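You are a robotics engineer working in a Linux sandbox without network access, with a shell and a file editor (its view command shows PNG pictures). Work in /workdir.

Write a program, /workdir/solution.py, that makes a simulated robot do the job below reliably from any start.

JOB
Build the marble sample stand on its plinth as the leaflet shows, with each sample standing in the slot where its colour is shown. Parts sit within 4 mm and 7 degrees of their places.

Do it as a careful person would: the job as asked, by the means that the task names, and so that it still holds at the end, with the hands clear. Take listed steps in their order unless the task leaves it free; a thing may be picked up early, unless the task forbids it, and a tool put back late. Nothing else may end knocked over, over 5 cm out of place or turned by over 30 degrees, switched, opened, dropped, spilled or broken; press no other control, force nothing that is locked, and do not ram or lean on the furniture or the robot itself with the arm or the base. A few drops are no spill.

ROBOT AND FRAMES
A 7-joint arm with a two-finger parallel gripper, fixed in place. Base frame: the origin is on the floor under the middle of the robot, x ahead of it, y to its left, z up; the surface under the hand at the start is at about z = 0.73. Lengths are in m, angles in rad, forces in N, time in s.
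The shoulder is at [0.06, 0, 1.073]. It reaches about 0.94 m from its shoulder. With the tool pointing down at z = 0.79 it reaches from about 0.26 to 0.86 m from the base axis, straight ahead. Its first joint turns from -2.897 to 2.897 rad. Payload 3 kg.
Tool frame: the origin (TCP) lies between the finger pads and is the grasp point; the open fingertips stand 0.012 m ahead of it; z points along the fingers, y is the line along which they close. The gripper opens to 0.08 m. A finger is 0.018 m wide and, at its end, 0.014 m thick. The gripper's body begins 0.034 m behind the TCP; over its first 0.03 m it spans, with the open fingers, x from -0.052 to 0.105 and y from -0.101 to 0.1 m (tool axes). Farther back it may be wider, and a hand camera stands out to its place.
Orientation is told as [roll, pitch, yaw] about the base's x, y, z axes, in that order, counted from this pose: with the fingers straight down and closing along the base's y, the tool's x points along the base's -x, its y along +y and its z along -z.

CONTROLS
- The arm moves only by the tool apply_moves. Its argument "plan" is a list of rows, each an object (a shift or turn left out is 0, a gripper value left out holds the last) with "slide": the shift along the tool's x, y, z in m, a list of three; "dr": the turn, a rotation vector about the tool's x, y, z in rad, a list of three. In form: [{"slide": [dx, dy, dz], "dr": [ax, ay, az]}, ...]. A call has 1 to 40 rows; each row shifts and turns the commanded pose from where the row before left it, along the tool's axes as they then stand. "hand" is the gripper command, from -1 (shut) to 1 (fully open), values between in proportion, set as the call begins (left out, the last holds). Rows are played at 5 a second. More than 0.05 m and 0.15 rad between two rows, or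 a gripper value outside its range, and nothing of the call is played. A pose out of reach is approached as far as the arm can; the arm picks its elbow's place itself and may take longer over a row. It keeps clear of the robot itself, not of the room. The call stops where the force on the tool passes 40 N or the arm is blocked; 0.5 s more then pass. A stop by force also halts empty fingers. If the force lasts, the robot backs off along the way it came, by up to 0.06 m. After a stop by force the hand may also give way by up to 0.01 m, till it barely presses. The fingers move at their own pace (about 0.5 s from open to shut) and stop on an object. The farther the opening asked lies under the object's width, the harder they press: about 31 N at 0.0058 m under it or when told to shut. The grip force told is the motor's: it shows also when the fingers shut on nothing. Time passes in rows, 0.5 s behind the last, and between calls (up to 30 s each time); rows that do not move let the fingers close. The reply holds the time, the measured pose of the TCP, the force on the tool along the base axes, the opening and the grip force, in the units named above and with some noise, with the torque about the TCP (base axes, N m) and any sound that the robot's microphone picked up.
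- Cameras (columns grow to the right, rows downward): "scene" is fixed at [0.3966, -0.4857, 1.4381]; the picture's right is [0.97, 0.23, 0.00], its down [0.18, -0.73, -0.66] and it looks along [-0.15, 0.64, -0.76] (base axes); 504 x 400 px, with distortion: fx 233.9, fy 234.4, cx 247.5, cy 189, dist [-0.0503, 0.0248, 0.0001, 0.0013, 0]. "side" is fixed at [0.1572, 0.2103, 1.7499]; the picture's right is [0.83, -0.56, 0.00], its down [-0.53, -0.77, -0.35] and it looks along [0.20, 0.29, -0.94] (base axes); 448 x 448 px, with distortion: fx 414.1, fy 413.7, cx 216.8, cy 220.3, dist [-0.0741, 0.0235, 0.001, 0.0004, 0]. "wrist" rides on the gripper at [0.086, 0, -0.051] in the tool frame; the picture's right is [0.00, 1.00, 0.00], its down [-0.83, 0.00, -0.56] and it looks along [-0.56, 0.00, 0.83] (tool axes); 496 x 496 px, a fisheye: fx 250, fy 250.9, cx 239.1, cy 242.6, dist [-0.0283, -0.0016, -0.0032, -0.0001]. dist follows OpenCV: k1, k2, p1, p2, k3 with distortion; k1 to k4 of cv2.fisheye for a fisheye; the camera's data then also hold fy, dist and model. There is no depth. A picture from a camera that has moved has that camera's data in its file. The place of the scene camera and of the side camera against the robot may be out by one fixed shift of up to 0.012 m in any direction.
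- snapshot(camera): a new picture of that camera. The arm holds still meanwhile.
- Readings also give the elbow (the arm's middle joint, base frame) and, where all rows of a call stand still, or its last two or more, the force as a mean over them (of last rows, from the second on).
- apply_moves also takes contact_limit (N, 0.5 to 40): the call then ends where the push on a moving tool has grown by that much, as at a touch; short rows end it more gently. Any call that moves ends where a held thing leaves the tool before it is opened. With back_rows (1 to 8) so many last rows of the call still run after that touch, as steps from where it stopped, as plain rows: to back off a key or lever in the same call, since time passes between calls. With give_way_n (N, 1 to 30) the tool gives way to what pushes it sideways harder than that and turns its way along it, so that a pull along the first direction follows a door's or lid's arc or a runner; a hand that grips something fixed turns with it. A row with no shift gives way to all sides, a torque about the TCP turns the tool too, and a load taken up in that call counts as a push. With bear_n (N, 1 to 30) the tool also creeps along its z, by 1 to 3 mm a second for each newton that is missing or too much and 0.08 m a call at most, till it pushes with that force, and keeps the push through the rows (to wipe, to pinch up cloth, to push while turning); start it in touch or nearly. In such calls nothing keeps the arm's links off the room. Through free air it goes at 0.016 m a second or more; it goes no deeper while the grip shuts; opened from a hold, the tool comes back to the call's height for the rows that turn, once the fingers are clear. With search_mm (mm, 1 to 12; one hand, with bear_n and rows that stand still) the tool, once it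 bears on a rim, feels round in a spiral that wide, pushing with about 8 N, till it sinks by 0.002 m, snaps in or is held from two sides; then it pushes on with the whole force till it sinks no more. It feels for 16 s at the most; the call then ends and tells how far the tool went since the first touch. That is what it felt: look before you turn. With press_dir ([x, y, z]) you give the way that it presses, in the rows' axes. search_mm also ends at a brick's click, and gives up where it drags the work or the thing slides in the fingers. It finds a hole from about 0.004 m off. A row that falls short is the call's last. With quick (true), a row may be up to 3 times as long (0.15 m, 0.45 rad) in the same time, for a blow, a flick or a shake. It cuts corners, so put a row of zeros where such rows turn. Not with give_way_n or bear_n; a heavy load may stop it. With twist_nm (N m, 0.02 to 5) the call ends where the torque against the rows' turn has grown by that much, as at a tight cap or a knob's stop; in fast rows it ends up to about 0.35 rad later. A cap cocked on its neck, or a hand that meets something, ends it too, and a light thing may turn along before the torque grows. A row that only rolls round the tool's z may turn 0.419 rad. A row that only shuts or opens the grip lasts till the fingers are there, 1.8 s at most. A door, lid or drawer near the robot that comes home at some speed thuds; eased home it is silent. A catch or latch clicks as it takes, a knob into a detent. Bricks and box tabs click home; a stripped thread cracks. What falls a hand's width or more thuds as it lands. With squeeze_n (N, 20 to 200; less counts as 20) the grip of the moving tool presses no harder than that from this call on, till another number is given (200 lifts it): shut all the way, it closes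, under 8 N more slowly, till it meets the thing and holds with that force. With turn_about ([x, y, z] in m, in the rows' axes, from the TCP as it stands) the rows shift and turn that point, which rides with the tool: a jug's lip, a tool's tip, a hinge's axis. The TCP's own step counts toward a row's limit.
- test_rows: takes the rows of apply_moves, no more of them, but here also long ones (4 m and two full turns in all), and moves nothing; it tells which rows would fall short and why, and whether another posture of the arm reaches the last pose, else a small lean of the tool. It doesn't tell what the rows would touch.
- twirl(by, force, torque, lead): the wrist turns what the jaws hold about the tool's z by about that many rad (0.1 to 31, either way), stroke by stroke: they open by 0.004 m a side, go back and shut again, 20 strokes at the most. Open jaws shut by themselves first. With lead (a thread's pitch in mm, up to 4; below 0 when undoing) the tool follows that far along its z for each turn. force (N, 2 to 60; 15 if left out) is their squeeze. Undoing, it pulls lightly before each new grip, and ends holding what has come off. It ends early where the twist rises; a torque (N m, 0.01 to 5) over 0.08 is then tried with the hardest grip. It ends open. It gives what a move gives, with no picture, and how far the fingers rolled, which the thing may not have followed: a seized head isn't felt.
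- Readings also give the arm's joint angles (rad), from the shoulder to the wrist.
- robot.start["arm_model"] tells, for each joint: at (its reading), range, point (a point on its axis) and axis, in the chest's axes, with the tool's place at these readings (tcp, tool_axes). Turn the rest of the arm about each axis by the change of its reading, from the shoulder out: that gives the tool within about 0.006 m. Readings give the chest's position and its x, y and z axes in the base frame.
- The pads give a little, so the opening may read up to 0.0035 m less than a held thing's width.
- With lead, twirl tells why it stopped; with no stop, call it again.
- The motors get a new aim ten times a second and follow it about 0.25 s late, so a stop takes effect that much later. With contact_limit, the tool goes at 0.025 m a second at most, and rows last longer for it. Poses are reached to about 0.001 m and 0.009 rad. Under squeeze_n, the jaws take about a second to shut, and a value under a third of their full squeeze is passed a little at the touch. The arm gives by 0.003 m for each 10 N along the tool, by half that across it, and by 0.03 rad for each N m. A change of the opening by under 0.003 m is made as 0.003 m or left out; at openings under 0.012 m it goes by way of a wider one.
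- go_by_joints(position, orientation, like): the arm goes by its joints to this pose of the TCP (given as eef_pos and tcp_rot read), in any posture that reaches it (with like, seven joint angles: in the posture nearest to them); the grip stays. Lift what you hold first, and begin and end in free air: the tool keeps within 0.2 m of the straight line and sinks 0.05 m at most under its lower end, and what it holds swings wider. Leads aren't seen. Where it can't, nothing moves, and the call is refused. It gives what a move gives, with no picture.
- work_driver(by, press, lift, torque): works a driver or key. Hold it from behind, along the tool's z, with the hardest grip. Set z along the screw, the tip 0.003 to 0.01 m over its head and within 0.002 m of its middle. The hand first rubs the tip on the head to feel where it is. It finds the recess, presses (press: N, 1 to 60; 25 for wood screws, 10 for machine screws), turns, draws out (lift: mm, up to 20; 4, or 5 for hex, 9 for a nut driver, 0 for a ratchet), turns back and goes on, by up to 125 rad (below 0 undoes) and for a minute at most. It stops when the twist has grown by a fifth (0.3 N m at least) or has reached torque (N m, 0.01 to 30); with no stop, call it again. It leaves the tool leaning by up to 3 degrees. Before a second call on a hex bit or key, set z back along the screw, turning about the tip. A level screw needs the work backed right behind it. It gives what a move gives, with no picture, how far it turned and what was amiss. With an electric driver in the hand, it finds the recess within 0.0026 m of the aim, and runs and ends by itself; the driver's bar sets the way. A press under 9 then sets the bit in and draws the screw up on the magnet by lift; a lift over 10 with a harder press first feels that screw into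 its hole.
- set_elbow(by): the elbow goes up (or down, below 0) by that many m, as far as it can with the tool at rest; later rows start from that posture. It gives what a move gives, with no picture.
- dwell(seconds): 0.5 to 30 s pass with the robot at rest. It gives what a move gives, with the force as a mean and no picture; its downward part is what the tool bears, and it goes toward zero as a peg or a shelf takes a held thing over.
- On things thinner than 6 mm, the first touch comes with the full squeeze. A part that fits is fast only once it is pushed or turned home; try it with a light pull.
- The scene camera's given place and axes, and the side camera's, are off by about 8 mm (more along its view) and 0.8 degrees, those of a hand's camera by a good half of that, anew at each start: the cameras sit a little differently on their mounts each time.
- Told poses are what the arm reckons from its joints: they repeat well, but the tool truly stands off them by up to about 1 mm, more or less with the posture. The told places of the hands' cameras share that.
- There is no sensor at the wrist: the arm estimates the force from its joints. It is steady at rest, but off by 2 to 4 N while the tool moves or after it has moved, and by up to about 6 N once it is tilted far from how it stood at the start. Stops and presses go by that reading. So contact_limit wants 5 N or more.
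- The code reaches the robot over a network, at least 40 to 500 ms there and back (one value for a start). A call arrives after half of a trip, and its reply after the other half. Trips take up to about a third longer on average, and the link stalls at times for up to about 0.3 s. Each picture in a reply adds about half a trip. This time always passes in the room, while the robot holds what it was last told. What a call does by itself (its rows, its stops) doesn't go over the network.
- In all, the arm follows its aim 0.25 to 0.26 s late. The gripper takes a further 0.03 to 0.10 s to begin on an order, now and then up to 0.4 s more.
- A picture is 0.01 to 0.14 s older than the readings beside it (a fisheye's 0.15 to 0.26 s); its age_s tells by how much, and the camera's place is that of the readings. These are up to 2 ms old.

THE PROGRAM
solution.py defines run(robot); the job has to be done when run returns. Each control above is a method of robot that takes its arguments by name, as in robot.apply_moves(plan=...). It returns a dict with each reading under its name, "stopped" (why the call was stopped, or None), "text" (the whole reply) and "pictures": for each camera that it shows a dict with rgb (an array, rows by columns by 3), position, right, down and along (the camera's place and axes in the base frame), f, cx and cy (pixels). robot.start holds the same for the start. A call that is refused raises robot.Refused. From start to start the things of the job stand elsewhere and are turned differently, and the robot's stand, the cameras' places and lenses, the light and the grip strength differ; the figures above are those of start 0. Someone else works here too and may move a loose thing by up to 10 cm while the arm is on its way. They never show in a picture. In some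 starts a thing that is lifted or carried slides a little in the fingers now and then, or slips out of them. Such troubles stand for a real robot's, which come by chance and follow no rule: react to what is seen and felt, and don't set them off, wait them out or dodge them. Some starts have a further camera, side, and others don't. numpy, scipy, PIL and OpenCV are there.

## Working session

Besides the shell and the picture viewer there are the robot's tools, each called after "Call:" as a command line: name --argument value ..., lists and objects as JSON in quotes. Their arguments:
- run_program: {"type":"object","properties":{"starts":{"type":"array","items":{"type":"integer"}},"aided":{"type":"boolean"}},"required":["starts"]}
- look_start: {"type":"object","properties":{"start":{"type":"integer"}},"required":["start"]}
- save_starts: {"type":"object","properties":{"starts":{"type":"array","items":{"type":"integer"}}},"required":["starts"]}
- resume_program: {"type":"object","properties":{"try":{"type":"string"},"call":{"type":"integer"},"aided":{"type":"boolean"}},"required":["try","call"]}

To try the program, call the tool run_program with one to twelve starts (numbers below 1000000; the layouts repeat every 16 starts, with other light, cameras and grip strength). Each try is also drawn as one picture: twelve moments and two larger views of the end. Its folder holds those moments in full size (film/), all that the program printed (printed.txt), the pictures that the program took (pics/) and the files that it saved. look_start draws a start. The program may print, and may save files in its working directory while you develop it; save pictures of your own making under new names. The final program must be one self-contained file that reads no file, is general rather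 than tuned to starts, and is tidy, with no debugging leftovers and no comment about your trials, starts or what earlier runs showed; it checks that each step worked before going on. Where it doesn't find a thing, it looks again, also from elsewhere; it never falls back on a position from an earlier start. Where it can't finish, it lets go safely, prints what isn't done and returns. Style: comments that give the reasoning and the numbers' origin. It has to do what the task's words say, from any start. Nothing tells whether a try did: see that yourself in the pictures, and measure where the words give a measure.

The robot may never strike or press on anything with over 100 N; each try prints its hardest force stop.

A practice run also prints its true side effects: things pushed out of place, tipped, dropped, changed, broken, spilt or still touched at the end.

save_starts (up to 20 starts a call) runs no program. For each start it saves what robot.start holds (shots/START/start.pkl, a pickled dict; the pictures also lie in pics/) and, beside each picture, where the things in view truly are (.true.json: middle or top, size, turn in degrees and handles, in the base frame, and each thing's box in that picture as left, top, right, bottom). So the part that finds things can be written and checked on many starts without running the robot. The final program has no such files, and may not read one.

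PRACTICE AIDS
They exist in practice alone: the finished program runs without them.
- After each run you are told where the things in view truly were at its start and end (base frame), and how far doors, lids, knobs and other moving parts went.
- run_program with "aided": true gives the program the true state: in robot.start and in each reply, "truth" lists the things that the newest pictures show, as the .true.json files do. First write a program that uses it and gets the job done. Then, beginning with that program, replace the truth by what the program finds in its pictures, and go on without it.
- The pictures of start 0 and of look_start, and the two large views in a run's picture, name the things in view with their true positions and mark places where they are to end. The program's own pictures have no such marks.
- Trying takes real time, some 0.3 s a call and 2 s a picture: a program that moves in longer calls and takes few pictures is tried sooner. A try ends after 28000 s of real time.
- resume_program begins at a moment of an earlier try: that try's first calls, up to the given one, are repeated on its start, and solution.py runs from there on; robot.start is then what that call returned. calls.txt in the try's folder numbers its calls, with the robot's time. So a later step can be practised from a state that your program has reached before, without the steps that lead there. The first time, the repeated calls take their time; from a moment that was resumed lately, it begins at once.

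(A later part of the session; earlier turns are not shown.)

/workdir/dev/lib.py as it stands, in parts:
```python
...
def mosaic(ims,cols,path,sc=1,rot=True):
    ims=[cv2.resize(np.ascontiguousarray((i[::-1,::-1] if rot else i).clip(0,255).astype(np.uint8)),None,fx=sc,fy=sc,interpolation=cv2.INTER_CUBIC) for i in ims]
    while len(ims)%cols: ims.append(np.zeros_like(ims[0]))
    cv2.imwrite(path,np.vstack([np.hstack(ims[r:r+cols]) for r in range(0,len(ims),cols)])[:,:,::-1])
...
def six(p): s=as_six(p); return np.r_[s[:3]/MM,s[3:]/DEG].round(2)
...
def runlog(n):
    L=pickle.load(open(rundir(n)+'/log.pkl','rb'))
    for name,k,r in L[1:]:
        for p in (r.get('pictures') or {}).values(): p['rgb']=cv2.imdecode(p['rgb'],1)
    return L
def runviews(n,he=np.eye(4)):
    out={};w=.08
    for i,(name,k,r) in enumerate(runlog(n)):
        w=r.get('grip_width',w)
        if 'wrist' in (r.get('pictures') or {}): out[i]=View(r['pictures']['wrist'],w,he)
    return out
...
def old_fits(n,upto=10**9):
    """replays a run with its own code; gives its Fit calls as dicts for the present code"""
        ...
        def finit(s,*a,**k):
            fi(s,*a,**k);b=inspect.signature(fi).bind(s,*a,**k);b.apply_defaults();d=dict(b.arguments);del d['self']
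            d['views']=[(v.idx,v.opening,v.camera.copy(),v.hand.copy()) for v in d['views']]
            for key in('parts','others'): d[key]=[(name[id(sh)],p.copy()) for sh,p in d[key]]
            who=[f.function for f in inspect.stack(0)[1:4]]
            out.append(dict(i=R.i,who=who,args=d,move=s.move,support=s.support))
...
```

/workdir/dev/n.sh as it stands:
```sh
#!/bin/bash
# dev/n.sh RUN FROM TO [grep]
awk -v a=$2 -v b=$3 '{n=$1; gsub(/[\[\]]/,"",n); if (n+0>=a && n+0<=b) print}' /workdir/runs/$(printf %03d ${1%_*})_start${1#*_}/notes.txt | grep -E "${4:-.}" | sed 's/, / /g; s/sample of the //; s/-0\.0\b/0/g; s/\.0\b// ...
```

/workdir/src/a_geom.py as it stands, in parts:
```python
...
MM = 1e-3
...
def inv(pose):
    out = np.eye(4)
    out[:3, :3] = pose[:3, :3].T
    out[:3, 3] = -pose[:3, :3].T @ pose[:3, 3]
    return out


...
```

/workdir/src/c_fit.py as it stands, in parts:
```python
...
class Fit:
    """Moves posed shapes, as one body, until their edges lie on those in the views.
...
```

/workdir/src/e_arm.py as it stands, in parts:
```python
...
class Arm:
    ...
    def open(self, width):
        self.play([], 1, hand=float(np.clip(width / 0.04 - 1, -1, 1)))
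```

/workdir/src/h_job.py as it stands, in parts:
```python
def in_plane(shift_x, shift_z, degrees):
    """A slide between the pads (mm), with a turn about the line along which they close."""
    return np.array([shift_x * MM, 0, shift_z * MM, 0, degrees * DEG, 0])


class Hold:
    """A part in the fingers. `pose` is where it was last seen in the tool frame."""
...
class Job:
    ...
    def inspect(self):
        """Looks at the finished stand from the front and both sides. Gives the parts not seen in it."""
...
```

Call:
run_program --starts '[21,32,35,47]' --aided true

```text
start 21: the program ran to its end; ended at 426 s after 259 calls; force stops 0; side effects: none; picture: runs/013_start21/film.png
truly, at the start (base frame, m): stepped cheek middle [0.744, -0.223, 0.823], turned -77.0 degrees; stepped cheek middle [0.758, -0.287, 0.823], turned -77.0 degrees; slotted rail middle [0.563, -0.319, 0.742], turned -63.0 degrees; slotted rail middle [0.369, -0.05, 0.742], turned 73.0 degrees; header sign middle [0.647, 0.289, 0.759], turned -97.0 degrees; black marble sample middle [0.533, 0.303, 0.761], turned -97.0 degrees; yellow marble sample middle [0.578, 0.215, 0.761], turned -97.0 degrees; green marble sample middle [0.598, 0.377, 0.761], turned -97.0 degrees; red marble sample middle [0.588, 0.296, 0.761], turned -97.0 degrees; white marble sample middle [0.468, 0.228, 0.761], turned -97.0 degrees; blue marble sample middle [0.478, 0.309, 0.761], turned -97.0 degrees; brown marble sample middle [0.523, 0.221, 0.761], turned -97.0 degrees; pink marble sample middle [0.488, 0.391, 0.761], turned -97.0 degrees; grey marble sample middle [0.543, 0.384, 0.761], turned -97.0 degrees; cheek holder middle [0.751, -0.255, 0.742], turned -77.0 degrees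; stand plinth middle [0.648, 0.0, 0.741], turned -90.0 degrees
truly, at the end (base frame, m): stepped cheek middle [0.668, 0.104, 0.823], turned -90.0 degrees; stepped cheek middle [0.668, -0.104, 0.823], turned -90.0 degrees; slotted rail middle [0.682, -0.001, 0.824], turned -90.0 degrees; slotted rail middle [0.636, 0.0, 0.782], turned 90.0 degrees; header sign middle [0.715, -0.001, 0.903], turned -90.0 degrees; black marble sample middle [0.59, 0.062, 0.765], turned -90.0 degrees; yellow marble sample middle [0.479, -0.003, 0.755], turned -1.0 degrees; green marble sample middle [0.59, -0.062, 0.765], turned -90.0 degrees; red marble sample middle [0.588, 0.296, 0.761], turned -97.0 degrees; white marble sample middle [0.468, 0.228, 0.761], turned -97.0 degrees; blue marble sample middle [0.478, 0.309, 0.761], turned -97.0 degrees; brown marble sample middle [0.523, 0.221, 0.761], turned -97.0 degrees; pink marble sample middle [0.488, 0.391, 0.761], turned -97.0 degrees; grey marble sample middle [0.543, 0.384, 0.761], turned -97.0 degrees; stand plinth middle [0.648, 0.0, 0.741], turned -90.0 degrees; sample holder middle [0.563, 0.299, 0.739], turned -97.0 degrees
The centre sample of the front row: it is not where it was.
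The centre sample of the front row: it is not where it was.
The centre sample of the front row: it doesn't show in the fingers.
Stopped, since the centre sample of the front row could not be put in. Not in place: centre sample of the front row, left sample of the middle row, right sample of the middle row, centre sample of the middle row, left sample of the back row, right sample of the back row, centre sample of the back row.

start 32: the program ran to its end; ended at 457 s after 262 calls; force stops 0; side effects: none; picture: runs/013_start32/film.png
truly, at the start (base frame, m): stepped cheek middle [0.668, 0.485, 0.823], turned -49.0 degrees; stepped cheek middle [0.712, 0.436, 0.823], turned -49.0 degrees; slotted rail middle [0.465, 0.214, 0.742], turned -176.0 degrees; slotted rail middle [0.603, 0.313, 0.742], turned -61.0 degrees; header sign middle [0.233, 0.802, 0.759], turned -54.0 degrees; black marble sample middle [0.141, 0.734, 0.761], turned -54.0 degrees; yellow marble sample middle [0.234, 0.701, 0.761], turned -54.0 degrees; green marble sample middle [0.136, 0.833, 0.761], turned -54.0 degrees; red marble sample middle [0.185, 0.767, 0.761], turned -54.0 degrees; white marble sample middle [0.145, 0.635, 0.761], turned -54.0 degrees; blue marble sample middle [0.096, 0.701, 0.761], turned -54.0 degrees; brown marble sample middle [0.189, 0.668, 0.761], turned -54.0 degrees; pink marble sample middle [0.048, 0.767, 0.761], turned -54.0 degrees; grey marble sample middle [0.092, 0.8, 0.761], turned -54.0 degrees; stand plinth middle [0.423, 0.564, 0.741], turned -45.0 degrees; cheek holder middle [0.69, 0.46, 0.742], turned -49.0 degrees
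truly, at the end (base frame, m): stepped cheek middle [0.363, 0.652, 0.823], turned -45.0 degrees; stepped cheek middle [0.51, 0.505, 0.823], turned -45.0 degrees; slotted rail middle [0.414, 0.556, 0.782], turned 135.0 degrees; slotted rail middle [0.447, 0.588, 0.824], turned -45.0 degrees; header sign middle [0.469, 0.611, 0.903], turned -45.0 degrees; black marble sample middle [0.338, 0.566, 0.765], turned -45.0 degrees; yellow marble sample middle [0.302, 0.443, 0.755], turned -44.0 degrees; green marble sample middle [0.426, 0.479, 0.765], turned -45.0 degrees; red marble sample middle [0.185, 0.767, 0.761], turned -54.0 degrees; white marble sample middle [0.145, 0.635, 0.761], turned -54.0 degrees; blue marble sample middle [0.096, 0.701, 0.761], turned -54.0 degrees; brown marble sample middle [0.189, 0.668, 0.761], turned -54.0 degrees; pink marble sample middle [0.048, 0.767, 0.761], turned -54.0 degrees; grey marble sample middle [0.092, 0.8, 0.761], turned -54.0 degrees; stand plinth middle [0.423, 0.564, 0.741], turned -45.0 degrees; sample holder middle [0.165, 0.752, 0.739], turned -54.0 degrees
Stopped, since the centre sample of the front row could not be put in. Not in place: centre sample of the front row, left sample of the middle row, right sample of the middle row, centre sample of the middle row, left sample of the back row, right sample of the back row, centre sample of the back row.

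start 35: the program ran to its end; ended at 187 s after 77 calls; force stops 0; side effects: none; picture: runs/013_start35/film.png
truly, at the start (base frame, m): stepped cheek middle [0.762, 0.419, 0.823], turned -52.0 degrees; stepped cheek middle [0.803, 0.368, 0.823], turned -52.0 degrees; slotted rail middle [0.513, 0.164, 0.742], turned 134.0 degrees; slotted rail middle [0.709, 0.221, 0.742], turned -59.0 degrees; header sign middle [0.404, 0.745, 0.759], turned -48.0 degrees; black marble sample middle [0.319, 0.667, 0.761], turned -48.0 degrees; yellow marble sample middle [0.415, 0.644, 0.761], turned -48.0 degrees; green marble sample middle [0.305, 0.765, 0.761], turned -48.0 degrees; red marble sample middle [0.36, 0.704, 0.761], turned -48.0 degrees; white marble sample middle [0.334, 0.57, 0.761], turned -48.0 degrees; blue marble sample middle [0.279, 0.63, 0.761], turned -48.0 degrees; brown marble sample middle [0.375, 0.607, 0.761], turned -48.0 degrees; pink marble sample middle [0.224, 0.691, 0.761], turned -48.0 degrees; grey marble sample middle [0.264, 0.728, 0.761], turned -48.0 degrees
truly, at the end (base frame, m): stepped cheek middle [0.757, 0.416, 0.832], turned -52.0 degrees; stepped cheek middle [0.803, 0.368, 0.823], turned -51.0 degrees; slotted rail middle [0.513, 0.164, 0.742], turned 134.0 degrees; slotted rail middle [0.709, 0.221, 0.742], turned -59.0 degrees; header sign middle [0.404, 0.745, 0.759], turned -48.0 degrees; black marble sample middle [0.319, 0.667, 0.761], turned -48.0 degrees; yellow marble sample middle [0.415, 0.644, 0.761], turned -48.0 degrees; green marble sample middle [0.305, 0.765, 0.761], turned -48.0 degrees; red marble sample middle [0.36, 0.704, 0.761], turned -48.0 degrees; white marble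 sample middle [0.334, 0.57, 0.761], turned -48.0 degrees; blue marble sample middle [0.279, 0.63, 0.761], turned -48.0 degrees; brown marble sample middle [0.375, 0.607, 0.761], turned -48.0 degrees; pink marble sample middle [0.224, 0.691, 0.761], turned -48.0 degrees; grey marble sample middle [0.264, 0.728, 0.761], turned -48.0 degrees
The left cheek: the arm was stopped on its way (stopped in row 2: the held thing left the tool; the commanded pose is now the measured one).
The left cheek: it can't be found.
The left cheek: it is not where it was.
The left cheek: there is no room to grip it.
The left cheek: it can't be found.
The left cheek: there is no room to grip it.
The left cheek: there is no room to grip it.
Stopped, since the left cheek could not be put in. Not in place: left cheek, right cheek, front rail, back rail, header, left sample of the front row, right sample of the front row, centre sample of the front row, left sample of the middle row, right sample of the middle row, centre sample of the middle row, left sample of the back row, right sample of the back row, centre sample of the back row.

start 47: the program ran to its end; ended at 485 s after 276 calls; force stops 0; side effects: none; picture: runs/013_start47/film.png
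truly, at the start (base frame, m): stepped cheek middle [0.615, 0.441, 0.823], turned -54.0 degrees; stepped cheek middle [0.654, 0.387, 0.823], turned -54.0 degrees; slotted rail middle [0.6, 0.284, 0.742], turned -48.0 degrees; slotted rail middle [0.444, 0.306, 0.742], turned 155.0 degrees; header sign middle [0.27, 0.831, 0.759], turned -37.0 degrees; black marble sample middle [0.201, 0.739, 0.761], turned -37.0 degrees; yellow marble sample middle [0.299, 0.733, 0.761], turned -37.0 degrees; green marble sample middle [0.169, 0.833, 0.761], turned -37.0 degrees; red marble sample middle [0.234, 0.783, 0.761], turned -37.0 degrees; white marble sample middle [0.233, 0.646, 0.761], turned -37.0 degrees; blue marble sample middle [0.167, 0.696, 0.761], turned -37.0 degrees; brown marble sample middle [0.266, 0.69, 0.761], turned -37.0 degrees; pink marble sample middle [0.102, 0.745, 0.761], turned -37.0 degrees; grey marble sample middle [0.135, 0.789, 0.761], turned -37.0 degrees; stand plinth middle [0.423, 0.564, 0.741], turned -45.0 degrees; sample holder middle [0.219, 0.763, 0.739], turned -37.0 degrees
truly, at the end (base frame, m): stepped cheek middle [0.363, 0.652, 0.823], turned -45.0 degrees; stepped cheek middle [0.511, 0.505, 0.823], turned -45.0 degrees; slotted rail middle [0.447, 0.588, 0.824], turned 135.0 degrees; slotted rail middle [0.414, 0.555, 0.782], turned 135.0 degrees; header sign middle [0.469, 0.612, 0.903], turned -45.0 degrees; black marble sample middle [0.338, 0.567, 0.765], turned -45.0 degrees; yellow marble sample middle [0.303, 0.444, 0.755], turned -45.0 degrees; green marble sample middle [0.426, 0.479, 0.765], turned -45.0 degrees; red marble sample middle [0.234, 0.783, 0.761], turned -37.0 degrees; white marble sample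 middle [0.233, 0.646, 0.761], turned -37.0 degrees; blue marble sample middle [0.167, 0.695, 0.761], turned -37.0 degrees; brown marble sample middle [0.266, 0.69, 0.761], turned -37.0 degrees; pink marble sample middle [0.102, 0.745, 0.761], turned -37.0 degrees; grey marble sample middle [0.135, 0.789, 0.761], turned -37.0 degrees; stand plinth middle [0.423, 0.564, 0.741], turned -45.0 degrees; sample holder middle [0.219, 0.763, 0.739], turned -37.0 degrees
Stopped, since the centre sample of the front row could not be put in. Not in place: centre sample of the front row, left sample of the middle row, right sample of the middle row, centre sample of the middle row, left sample of the back row, right sample of the back row, centre sample of the back row.
```

```bash
cd /workdir; for r in 13_21 13_32 13_47; do echo == $r; dev/n.sh $r 0 999 'down |confirm|TROUBLE' | cut -c1-110 | head -22; done; echo; dev/n.sh 13_35 16 45 | cut -c1-150 | head -30
```

```text
== 13_21
[37] down left cheek False [-0.16 0.77 -0.13 0.8] (0 0.4) [-0.7 1.3 3.3]
[40] confirm left cheek 0.72 0.86 [0.01 0.24 0.31]
[59] down right cheek False [-0.09 -0.03 -0.1 -0.04] (0 0.4) [-0.3 -0.2 3.2]
[62] confirm right cheek 0.69 0.9 [0.19 -0.07 -0.01]
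[84] down front rail False [-0.19 -0.26] [0 0] [0.1 -0.1 1.7]
[87] confirm front rail 0.92 0.7 [0.13 0.14 -0.15]
[107] down back rail False [0.18 0.02] [0 0] [-1.2 0.1 0.9]
[110] confirm back rail 0.9 0.65 [0.38 0.41 0.11]
[128] down header True [0.61 1.05] [0 0] [-1.6 -0.4 0.7]
[131] confirm header 0.71 0.89 [0.17 0.69 1.83]
[151] down left front row True [-0.77 -0.66 -0.67 -0.55] (0 0.4) [0.2 -0.3 0.3]
[154] confirm left front row 0.67 0.69 [-0.15 0.51 0.74]
[171] down right front row True [0.05 0.08 0.08 0.1] (0 0.4) [0.2 1.6 -0.3]
[174] confirm right front row 0.74 0.4 [0.01 0.56 -0.66]
[186] set down -1.02 False
[192] TROUBLE centre front row it is not where it was None 59.7
[207] set down -1.04 False
[212] TROUBLE centre front row it is not where it was None 23.8
[227] set down -1.82 False
[238] TROUBLE centre front row it doesn't show in the fingers None 11.9
[257] set down -0.75 False
== 13_32
[37] down left cheek False [-0.39 0.05 -0.36 0.08] (0 0.4) [-2 -1.7 3.7]
[40] confirm left cheek 0.69 0.79 [0.21 0.49 -0.15]
[65] down right cheek False [0.09 0.15 0.1 0.15] (0 0.4) [-0.6 0.6 3.5]
[68] confirm right cheek 0.64 0.81 [0.25 1.11 -0.03]
[86] down front rail False [0.39 0.39] [0 0] [0.1 -1.4 3.9]
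[89] confirm front rail 0.9 0.68 [-0.15 0.07 0.03]
[105] down back rail True [0.03 -0.9] [0 0] [0.3 -0.4 1.3]
[108] confirm back rail 0.89 0.7 [-0.48 0.35 -0.57]
[124] down header False [-0.44 -1.69] [0 0] [1.4 1.7 1.5]
[127] confirm header 0.7 0.88 [-0.44 0.36 0.1]
[143] down left front row False [-0.38 -0.39 -0.64 -0.65] (0 0.4) [-0.5 -0.1 3.1]
[146] confirm left front row 0.54 0.74 [-0.07 0.35 0.73]
[161] down right front row True [-0.8 -0.84 -0.48 -0.52] (0 0.4) [-1.2 -0.1 0.8]
[164] confirm right front row 0.72 0.36 [0.3 0.81 0.04]
[176] set down 1.08 True
[190] set down 0 True
[204] set down 0.31 True
[218] set down 0.58 True
[232] set down 0.57 True
[246] set down 0.37 False
[260] set down 0.66 True
== 13_47
[39] down left cheek True [0.94 1.07 0.93 1.06] (0 0.4) [-0.2 -0.2 0.9]
[42] confirm left cheek 0.66 0.86 [-0.28 -0.28 0.01]
[63] down right cheek True [-0.4 0.25 -0.4 0.25] (0 0.4) [-2.2 0.9 -0.3]
[66] confirm right cheek 0.67 0.9 [0.15 0.64 0.66]
[84] down front rail True [-0.16 -0.53] [0 0] [0.7 1.1 2.9]
[87] confirm front rail 0.91 0.69 [0.09 -0.04 -0.27]
[105] down back rail False [0.08 -0.64] [0 0] [0.4 0.9 2.6]
[108] confirm back rail 0.88 0.66 [-0.4 0.09 -0.53]
[126] down header False [-0.31 -0.59] [0 0] [0.5 2.5 3.1]
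[129] confirm header 0.7 0.82 [-0.35 0.64 0.4]
[145] down left front row True [-0.84 -0.21 -0.74 -0.11] (0 0.4) [-0.1 1.2 0.6]
[148] confirm left front row 0.64 0.73 [-0.23 0.59 1.01]
[167] down right front row True [10.51 10.51 10.43 10.43] (0 0.4) [-0.5 1.9 0.5]
[174] down right front row False [-1.32 -1.3 -1.48 -1.46] (0 1.1) [-1.4 4.7 1]
[177] confirm right front row 0.72 0.47 [-0.02 0.62 0.05]
[190] set down -0.99 False
[204] set down -0.55 False
[218] set down -0.15 False
[232] set down 0 False
[246] set down 0.38 True
[260] set down -0.01 True
[274] set down 0.27 False

[18] calib 8 [2.07 -0.66 6.29 0.29 0.08 -0.61] [528.49 458.25 752.83] 0.72
[18] kit rack 0.98 0.56 0.55 [340.95 686.95 748.78 0 0 -47.59]
[18] kit rack 0.86 0.4 0.38 [381.6 724.07 748.5 0 0 -47.64]
[18] kit rack 0.74 0.37 0.36 [300.26 649.8 749.01 0 0 -47.6]
[18] kit rack 0.64 0.37 0.3 [285.88 746.91 749.41 0 0 -47.8]
[18] kit rack 0.65 0.24 0.22 [107.41 845.89 751.72 0 0 -45.21]
[18] kit cheeks' holder 0.63 0.66 0.61 [781.6 393.37 754.35 0 0 -51.33]
[18] kit cheeks' holder 0.37 0.43 0.38 [795.51 404.61 755.02 0 0 -51.1]
[18] kit cheeks' holder 0.51 0.26 0.22 [742.78 362.76 754 0 0 -50.9]
[18] kit cheeks' holder 0.34 0.29 0.22 [740.46 444.94 754.32 0 0 -51.46]
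[18] kit cheeks' holder 0.36 0.22 0.2 [719.94 356.32 757.2 0 0 -68.13]
[18] kit leaflet 0.81 0.76 0.75 [440.29 784.86 734.42 0 0 -46.8]
[18] kit leaflet 0.57 0.33 0.33 [405.29 762.4 733.4 0 0 -55.83]
[18] kit leaflet 0.52 0.26 0.26 [660.78 601.56 731.68 0 0 -44.75]
[18] kit leaflet 0.54 0.37 0.25 [522.26 699.75 732.86 0 0 -46.9]
[18] kit leaflet 0.52 0.18 0.14 [789.68 567.23 735.15 0 0 -21.74]
[18] kit rail 0.74 0.92 0.9 [512.22 164.16 754.2 0 0 -45.97]
[18] kit rail 0.63 0.92 0.9 [512.21 164.16 754.2 0 0 -45.97]
[18] kit rail 0.59 0.92 0.9 [512.22 164.16 754.19 0 0 -45.97]
[18] kit rail 0.58 0.85 0.71 [708.59 221 755.03 0 0 120.76]
[18] kit rail 0.53 0.65 0.49 [469.12 208.75 754.21 0 0 -45.99]
[18] colours [4 8 6 7 2 1 5 0 3] 0.16
[18] grip left cheek 0 [0 2 70 23.51 -23.51 87.75] 0 0 [0.65 0.24 -0.19] False
[22] follow cheeks' holder [-0.05 0.32 1.17 -0.14 -0.1 -0.23] 0.64 0.59 266
[22] refit left cheek [0.02 0.02 0.04 0.01 -0.03 -0.12] 0.67 0.5 93
[22] colour 0.86
[24] at grip [-0.05 -0.69 0.2 -0.22 -0.07 -0.01]
[25] closed 11.8 [-1.5 1.6 -0.8]
[27] TROUBLE left cheek the arm was stopped on its way (stopped in row 2: the held thing left the tool; the commanded pose is now the measured one) st
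[30] refit left cheek [1.78 0.29 0.82 -0.95 -0.95 -1.03] 0.65 0.48 97
```

```bash
cd /workdir && cat > /tmp/t.py <<'E'
exec(open('/workdir/dev/lib.py').read())
L=runlog('13_35')
for i in range(22,34):
    n,k,r=L[i]
    print(i,n,{a:b for a,b in k.items() if a!='plan'},len(k.get('plan',[])),r.get('eef_pos'),r.get('grip_width'),r.get('finger_force'),r.get('ft_force'),r.get('stopped'),[ (a,r[a]) for a in r if 'sound' in a or 'heard' in a],[(t['centre'],t['tilt']) for t in r.get('truth',[]) if 'stepped' in t['name']][:1])
V=runviews('13_35');print(list(V))
mosaic([V[i].rgb for i in list(V)[9:12]],3,'/tmp/a.png',1)
E
python /tmp/t.py
```

```text
22 snapshot {'camera': 'wrist'} 0 None None None None None [] [([0.762, 0.419, 0.823], 0)]
23 apply_moves {'contact_limit': 10} 10 [0.7631, 0.4208, 0.8084] 0.0239 0.1 [-0.5, 0.5, -1.1] None [] [([0.762, 0.419, 0.823], 0)]
24 apply_moves {} 3 [0.7639, 0.4202, 0.8073] 0.0239 0.0 [-1.4, 1.4, -0.9] None [] [([0.762, 0.419, 0.823], 0)]
25 apply_moves {'hand': -1.0} 1 [0.7638, 0.4203, 0.8074] 0.0118 24.5 [-1.5, 1.6, -0.8] None [] [([0.762, 0.419, 0.823], 0)]
26 apply_moves {'contact_limit': 20} 8 [0.7635, 0.4202, 0.8291] 0.0118 25.2 [-0.7, 0.7, -1.0] None [] [([0.762, 0.419, 0.845], 0)]
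27 apply_moves {} 2 [0.7637, 0.4207, 0.8576] 0.0 18.8 [-1.2, 1.1, -0.3] stopped in row 2: the held thing left the tool; the commanded pose is now the measured one [] [([0.757, 0.416, 0.832], 11)]
28 apply_moves {'hand': 1.0} 1 [0.7636, 0.4207, 0.8575] 0.08 0.2 [-1.2, 1.0, -0.4] None [] [([0.757, 0.416, 0.832], 11)]
29 apply_moves {} 8 [0.7156, 0.391, 0.9956] 0.08 0.0 [-1.2, 0.3, 1.6] None [] [([0.757, 0.416, 0.832], 11)]
30 snapshot {'camera': 'wrist'} 0 None None None None None [] [([0.757, 0.416, 0.832], 11)]
31 apply_moves {} 6 [0.6596, 0.3569, 0.9727] 0.08 0.0 [-1.1, 2.3, 2.4] None [] [([0.757, 0.416, 0.832], 11)]
32 snapshot {'camera': 'wrist'} 0 None None None None None [] [([0.757, 0.416, 0.832], 11)]
33 apply_moves {} 9 [0.4483, 0.3776, 1.1023] 0.08 0.1 [-1.7, 0.2, -0.3] None [] [([0.757, 0.416, 0.832], 11)]
[0, 2, 4, 6, 8, 10, 12, 14, 16, 18, 22, 30, 32, 34, 36, 38, 40, 44, 49, 51, 53, 55, 57, 59, 61, 63, 65, 67, 69, 71, 73, 75, 77]
```

View /tmp/a.png

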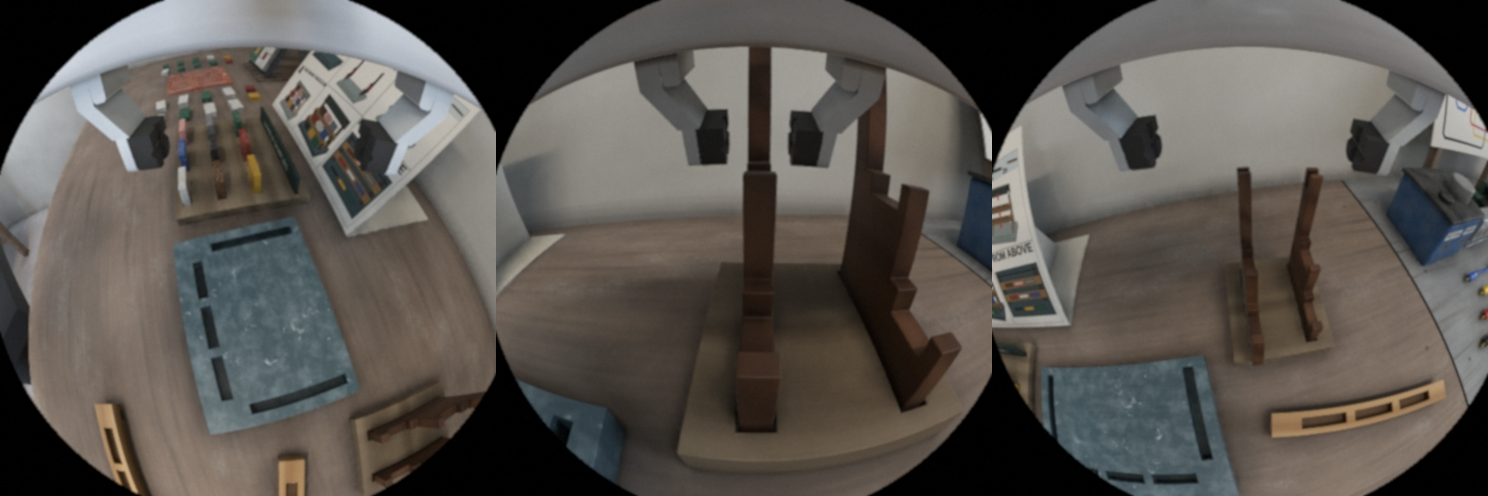

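```bash
cd /workdir && for r in 13_21 13_32 13_47; do echo == $r; dev/n.sh $r 0 250 'hold ' | awk '{printf "%s ",$0; print ""}' | sed -E 's/hold \[([^ ]+) [^ ]+ ([^ ]+) [^ ]+ ([^ ]+) [^]]+\] [^ ]+ ([^ ]+) [^ ]+ far/\1 \2 \3 m\4/' | tr '\n' ';' | cut -c1-2600; echo; done
```

```text
== 13_21
[26] 0.27 -0.35 0 m0.64 [0.26 -0.68 -0.2] 0.7 ;[28] 0.03 -0.49 -0.01 m0.76 [0.03 -0.61 -0.09] 0.76 ;[30] 0.19 -0.26 0.07 m0.67 [0.18 -0.52 0.11] 0.74 ;[32] 0.04 -0.4 0.09 m0.71 [0.19 -0.58 -0.01] 0.72 ;[37] 0.01 -0.42 0 m0.7 [0.05 -0.54 -0.04] 0.7 ;[50] 0.16 -0.22 0.01 m0.71 [0.44 -0.29 0.01] 0.72 ;[52] 0.1 -0.26 -0.02 m0.78 [0.3 -0.35 -0.06] 0.77 ;[54] 0.15 -0.2 0.07 m0.75 [0.42 -0.26 0.08] 0.75 ;[59] 0.15 -0.11 0.03 m0.73 [0.21 -0.64 -0.39] 0.72 ;[72] 0.22 -0.52 -0.02 m0.76 [0.55 -0.73 -0.13] 0.78 ;[74] 0.15 -0.48 0.03 m0.75 [0.4 -0.66 -0.06] 0.77 ;[76] 0.16 -0.49 0.02 m0.75 [0.42 -0.67 -0.08] 0.77 ;[78] 0.13 -0.47 0.03 m0.74 [0.4 -0.65 -0.06] 0.75 ;[80] 0.13 -0.48 0.03 m0.76 [0.41 -0.66 -0.07] 0.77 ;[82] 0.14 -0.48 0.03 m0.76 [0.4 -0.65 -0.06] 0.78 ;[84] 0.14 -0.48 0.09 m0.78 [0.4 -0.65 0] 0.79 ;[97] 0.24 -0.72 0.27 m0.73 [0.57 -0.95 0.19] 0.74 ;[99] 0.4 -0.73 0.27 m0.73 [0.77 -0.93 0.22] 0.66 ;[101] 0.36 -0.73 0.31 m0.7 [0.8 -0.99 0.23] 0.6 ;[103] 0.36 -0.74 0.29 m0.72 [0.73 -0.98 0.22] 0.62 ;[105] 0.32 -0.74 0.3 m0.69 [0.73 -0.97 0.23] 0.6 ;[107] 0.3 -0.68 0.33 m0.71 [0.76 -0.93 0.24] 0.61 ;[120] -0.09 -0.11 0.13 m0.64 [-6.14 -2.56 -0.62] 0.31 ;[122] -0.08 -0.27 0.17 m0.57 [1.61 -2.3 0.16] 0.42 ;[124] -0.09 -0.29 0.12 m0.56 [-1.59 -2.57 -0.22] 0.3 ;[126] 0.02 -0.37 0.07 m0.6 [5.15 -2.99 0.7] 0.32 ;[128] -0.05 0.02 0.13 m0.68 [11.67 -2.23 1.82] 0.3 ;[141] -0.85 -0.23 -0.07 m0.65 [-0.76 -0.93 -1.02] 0.75 ;[143] -0.44 -0.33 0.22 m0.66 [-2.16 0.85 -1.11] 0.68 ;[145] -0.34 -0.21 0.21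 m0.59 [-1.14 0.51 -2.24] 0.6 ;[147] -0.19 -0.16 0.18 m0.59 [-1.26 0.58 -1.85] 0.59 ;[149] -0.37 -0.42 0.24 m0.62 [-0.9 0.31 -2.54] 0.64 ;[151] -0.04 0.1 -0.27 m0.49 [0.04 0.01 -2.23] 0.57 ;[163] -0.84 0.07 -0.04 m0.58 [-1.1 -0.87 -0.53] 0.45 ;[165] -0.05 0.4 0.07 m0.42 [-0.55 -0.27 0.81] 0.56 ;[167] 0.08 0.01 0.35 m0.63 [-0.1 0.12 1.06] 0.63 ;[169] 0.08 0.01 0.32 m0.61 [-0.1 0.15 1.16] 0.62 ;[171] -0.07 0.12 0.17 m0.49 [-1.31 4.3 2.19] 0.41 ;[183] -0.04 0.32 0.05 m0.24 [-6.83 6.08 0.85] 0.69 ;[185] 0.17 -0.24 -0.42 m0.51 [2.11 -1.01 -0.28] 0.46 ;[204] -1.11 -0.47 0.05 m0.35 [-9.12 8.86 4.66] 0.54 ;[206] 0.07 0.07 -0.06 m0.54 [0.17 -0.24 -0.81] 0.48 ;[224] -0.57 -0.1 0.12 m0.31 [-11.34 8.37 3.95] 0.68 ;[226] 0.5 0.12 -0.22 m0.33 [0.52 1.71 5.04] 0.65 ;[238] 0.34 0 0.28 m0.34 [-1.11 3.31 2.86] 0.47 ;

== 13_32
[26] -0.04 -0.28 0.07 m0.66 [-0.04 -0.35 0.03] 0.66 ;[28] -0.37 -0.39 0.13 m0.74 [-0.91 -0.53 0.02] 0.75 ;[30] -0.27 -0.36 0.12 m0.7 [-0.39 -0.42 0.02] 0.67 ;[32] -0.37 -0.34 0.11 m0.7 [0.46 -0.11 -0.11] 0.63 ;[37] -0.06 -0.11 0.02 m0.64 [0.15 -0.19 -0.15] 0.66 ;[50] 0.43 -0.19 -0.17 m0.54 [0.28 -0.19 -0.02] 0.55 ;[52] 0.16 -0.38 -0.05 m0.71 [0.35 -0.46 -0.1] 0.71 ;[54] 0.09 -0.25 0 m0.69 [0.08 -0.32 -0.02] 0.69 ;[56] 0.24 -0.24 0.02 m0.71 [0.53 -0.28 0] 0.71 ;[58] 0.04 -0.21 0.01 m0.7 [0.18 -0.3 -0.05] 0.69 ;[60] 0.1 -0.22 -0.03 m0.71 [0.2 -0.27 -0.06] 0.71 ;[65] 0.06 -0.16 -0.02 m0.61 [0.24 -0.26 -0.03] 0.62 ;[78] 0.12 -0.25 -0.02 m0.7 [0.24 -0.32 -0.04] 0.71 ;[80] 0.26 -0.24 0.01 m0.74 [0.47 -0.27 -0.02] 0.64 ;[82] 0.13 -0.17 -0.01 m0.65 [0.3 -0.24 -0.04] 0.65 ;[84] 0.17 -0.16 0 m0.68 [0.29 -0.22 -0.02] 0.68 ;[86] 0.26 -0.19 0.02 m0.75 [0.46 -0.27 -0.01] 0.75 ;[99] -0.02 -0.28 -0.09 m0.76 [0.31 -0.4 -0.16] 0.76 ;[101] 0.18 -0.41 -0.03 m0.67 [0.57 -0.61 -0.07] 0.65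 ;[103] 0.18 -0.4 0 m0.67 [0.49 -0.57 -0.05] 0.67 ;[105] 0.03 -0.31 -0.04 m0.74 [0.18 -0.33 -0.07] 0.66 ;[118] -0.1 0.08 0.02 m0.61 [0.31 0.03 -0.07] 0.55 ;[120] -0.02 0.05 0.03 m0.58 [-0.38 0.88 -0.1] 0.7 ;[122] -0.11 0.13 0.04 m0.57 [0.52 1.12 0.09] 0.71 ;[124] -0.02 -0.05 0.04 m0.67 [-3.51 -0.75 -0.36] 0.57 ;[137] -0.81 -0.18 -0.08 m0.6 [-0.91 -1.01 -0.88] 0.69 ;[139] -0.48 -0.36 0.12 m0.61 [-0.87 -0.32 0.74] 0.62 ;[141] -0.66 -0.35 0.05 m0.47 [-1.17 0.19 -2.06] 0.54 ;[143] 0.14 -0.05 -0.26 m0.33 [0.79 -0.4 -2.58] 0.45 ;[155] -0.57 -0.66 -0.06 m0.65 [-0.62 -0.7 -0.2] 0.67 ;[157] 0.17 0.42 0.41 m0.52 [0.05 0.53 1.42] 0.54 ;[159] 0.4 0.42 0.5 m0.56 [0.06 2.68 1.55] 0.37 ;[161] 0.35 0.59 0.82 m0.64 [0.15 0.59 2.31] 0.67 ;[173] -0.56 0.15 0.15 m0.55 [-1.64 0.72 0.88] 0.56 ;[175] -0.38 0 0.32 m0.58 [-1.01 0.36 1.6] 0.59 ;[187] 0.22 -0.56 0.35 m0.62 [0.33 -0.56 1.03] 0.62 ;[189] 0.37 -0.67 0.42 m0.59 [0.52 -0.69 1.17] 0.59 ;[201] -0.55 -0.88 0.35 m0.58 [-2.95 -0.08 8.22] 0.33 ;[203] -0.48 -0.82 0.38 m0.56 [-2.27 1.35 6.03] 0.24 ;[215] -0.13 -0.73 0.4 m0.61 [-0.76 3.44 1.13] 0.2 ;[217] 0.27 -0.07 0.53 m0.44 [0.02 -0.76 1.42] 0.59 ;[229] 0.19 -0.43 0.36 m0.59 [-1.89 2.02 2.31] 0.32 ;[231] 0.11 -0.35 0.31 m0.57 [0.18 -0.39 1.1] 0.57 ;[243] -0.27 -0.36 0.19 m0.62 [-0.44 -0.27 0.71] 0.62 ;[245] -0.23 -0.41 0.2 m0.6 [-0.39 -0.32 0.69] 0.6 ;

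== 13_47
[26] 0.38 0.23 0.03 m0.63 [1.06 0.97 0.16] 0.52 ;[28] 0.23 0.11 -0.07 m0.63 [0.02 -0.11 -0.23] 0.77 ;[30] 0.49 0.42 -0.1 m0.64 [0.73 1.16 0.11] 0.53 ;[32] 0.34 0.42 -0.12 m0.63 [0.61 1.12 -0.06] 0.55 ;[34] 0.36 0.37 -0.12 m0.62 [0.63 1.13 0.02] 0.55 ;[39] -0.06 0.18 0.03 m0.63 [0.31 1.27 0.55] 0.38 ;[52] -0.43 0.22 0.16 m0.73 [-0.91 0.33 0.2] 0.74 ;[54] -0.51 0.19 -0.08 m0.74 [-1.02 0.37 0.19] 0.76 ;[56] -0.47 0.31 0.17 m0.74 [-1.31 0.5 0.23] 0.77 ;[58] -0.38 0.25 0.11 m0.75 [-1.1 0.45 0.21] 0.76 ;[63] -0.21 0.3 -0.08 m0.68 [-0.81 0.48 -0.16] 0.69 ;[76] 0.13 -0.45 0.04 m0.79 [0.34 -0.58 -0.03] 0.8 ;[78] 0.07 -0.39 0.03 m0.8 [0.27 -0.42 0] 0.78 ;[80] 0.03 -0.35 0.05 m0.79 [0.16 -0.44 0.01] 0.79 ;[82] 0.05 -0.36 0.05 m0.8 [0.21 -0.37 0.03] 0.78 ;[84] 0.08 -0.35 0.08 m0.8 [0.3 -0.37 0.06] 0.77 ;[97] -0.09 -0.41 -0.02 m0.65 [0.08 -0.53 -0.06] 0.65 ;[99] 0.13 -0.37 -0.12 m0.73 [0.27 -0.48 -0.16] 0.73 ;[101] 0.24 -0.47 -0.13 m0.75 [0.36 -0.54 -0.18] 0.8 ;[103] 0.22 -0.45 -0.11 m0.74 [0.32 -0.5 -0.14] 0.8 ;[105] 0.18 -0.42 -0.09 m0.73 [0.27 -0.47 -0.13] 0.8 ;[118] -0.05 0 0.09 m0.5 [7.48 6.27 -7.32] 0.51 ;[120] 0.11 0.26 0.06 m0.62 [-0.69 0.7 0.22] 0.6 ;[122] -0.01 0.15 -0.02 m0.64 [-1.15 0.72 0.19] 0.64 ;[124] -0.06 0.14 0 m0.64 [0.5 0.11 0.02] 0.64 ;[126] -0.12 0.28 -0.01 m0.59 [-2.87 1.08 -0.48] 0.59 ;[139] -0.84 -0.55 0.13 m0.68 [-1.18 -0.46 0.52] 0.67 ;[141] -0.83 -0.64 0.17 m0.63 [-1.51 0.15 -2.74] 0.67 ;[143] -0.58 -0.14 -0.01 m0.58 [-1.53 0.33 -1.48] 0.62 ;[145] -0.09 -0.22 -0.32 m0.38 [-0.72 -0.07 -2.84] 0.51 ;[157] -0.06 0.24 0.4 m0.56 [-0.51 -1.08 -0.55] 0.62 ;[159] 0.31 0.23 0.46 m0.43 [-1.19 0.96 3.88] 0.56 ;[161] -0.27 0.27 0.4 m0.53 [-0.81 0.47 1.14] 0.54 ;[163] -0.08 0.22 0.45 m0.52 [-0.45 0.37 1.27] 0.53 ;[165] -0.29 0.17 0.49 m0.55 [-1.31 0.41 1.42] 0.55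 ;[167] -0.05 0.16 0.42 m0.66 [-0.56 0.31 1.07] 0.68 ;[170] -0.04 0.15 0.52 m0.52 [-2.49 0.59 0.86] 0.68 ;[172] -0.25 0.06 0.38 m0.68 [-1.2 0.25 1] 0.67 ;[174] 0.2 0.11 0.06 m0.68 [0.38 0 -0.06] 0.69 ;[187] 0.19 0.06 0.04 m0.26 [-9.08 9.28 3.35] 0.59 ;[189] -0.06 0.26 -0.24 m0.43 [3.91 -1.18 0.81] 0.45 ;[201] 0.17 -0.22 0.28 m0.55 [0.94 -1.64 -1.37] 0.63 ;[203] -0.73 -0.79 -0.07 m0.63 [-0.59 -0.91 -0.38] 0.63 ;[215] -0.01 -0.94 0.33 m0.62 [0.17 -1.02 0.79] 0.63 ;[217] 0.15 -1.06 0.4 m0.61 [0.44 -1.19 0.88] 0.62 ;[229] 0.36 -0.85 0.32 m0.6 [-0.1 3.75 2.54] 0.35 ;[231] 0.34 -0.89 0.32 m0.61 [-0.1 4.28 1.84] 0.35 ;[243] -0.1 -0.55 0.29 m0.61 [-1.4 2.36 5.15] 0.2 ;[245] -0.12 -0.57 0.25 m0.59 [-0.67 4.86 1.46] 0.32 ;
```

```bash
cd /workdir && python - <<'E'
s=open('dev/lib.py').read()
s=s.replace("fi(s,*a,**k);b=inspect","fi(s,*a,**k);b=inspect").replace("who=[f.function for f in inspect.stack(0)[1:4]]","who=[sys._getframe(q).f_code.co_name for q in (1,2,3)]")
open('dev/lib.py','w').write(s)
E
cat > /tmp/c.py <<'E'
exec(open('/workdir/dev/lib.py').read())
old_fits(sys.argv[1])
E
(python /tmp/c.py 13_21 & python /tmp/c.py 13_32; wait; python /tmp/c.py 13_47) 2>&1 | tail -3
cat > /tmp/t.py <<'E'
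exec(open('/workdir/dev/lib.py').read())
C=[]
for run in ('13_21','13_32','13_47'):
    F=old_fits(run);seen=set();last=-9;prev=None
    for f in F:
        if f['who'][:2]==['fit','measure'] and f['i'] not in seen:
            seen.add(f['i'])
            if f['i']-last>8: prev=f;n=0
            last=f['i'];n+=1
            if n<=2 and f['i']<180:
                A=dict(f['args']);A0=prev['args']
                A['parts']=[(A['parts'][0][0],A['views'][0].hand@inv(A0['views'][0].hand)@A0['parts'][0][1])]
                C.append((f['shape'],A))
for r in (0.0,0.4,0.8,1.2,1.6):
    ROUNDING=r*MM;out={}
    for sh,A in C:
        f=Fit(**dict(A,sigma=Hold.SQUARED+in_plane(1,1,.4)));out.setdefault(sh,[]).append(np.r_[f.six[[0,2]]*1000,f.support])
    print(r,' | '.join('%s %s sd%s'%(k,np.mean(v,0).round(2),np.std(v,0)[:2].round(2)) for k,v in out.items()))
E
python /tmp/t.py
```

```text
0.0 CHEEK [-0.17  0.02  0.73] sd[0.53 0.34] | RAIL [ 0.13 -0.29  0.73] sd[0.2  0.16] | HEADER [-0.13  0.26  0.66] sd[0.08 0.25] | SAMPLE [-0.81  0.03  0.64] sd[0.46 0.48]
0.4 CHEEK [ 0.07 -0.19  0.75] sd[0.48 0.35] | RAIL [ 0.29 -0.5   0.74] sd[0.17 0.2 ] | HEADER [-0.11 -0.14  0.66] sd[0.09 0.48] | SAMPLE [-0.54 -0.05  0.63] sd[0.44 0.5 ]
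0.8 CHEEK [ 0.44 -0.29  0.74] sd[0.48 0.37] | RAIL [ 0.36 -0.7   0.69] sd[0.25 0.22] | HEADER [-0.07 -0.16  0.65] sd[0.08 0.55] | SAMPLE [-0.29 -0.2   0.63] sd[0.39 0.53]
1.2 CHEEK [ 0.76 -0.45  0.74] sd[0.47 0.36] | RAIL [ 0.42 -0.9   0.63] sd[0.33 0.21] | HEADER [-0.   -0.14  0.67] sd[0.11 0.47] | SAMPLE [-0.04 -0.2   0.64] sd[0.39 0.57]
1.6 CHEEK [ 0.94 -0.72  0.73] sd[0.42 0.39] | RAIL [ 0.54 -1.16  0.57] sd[0.41 0.25] | HEADER [ 0.07 -0.48  0.66] sd[0.11 0.36] | SAMPLE [ 0.21 -0.36  0.64] sd[0.38 0.6 ]
```

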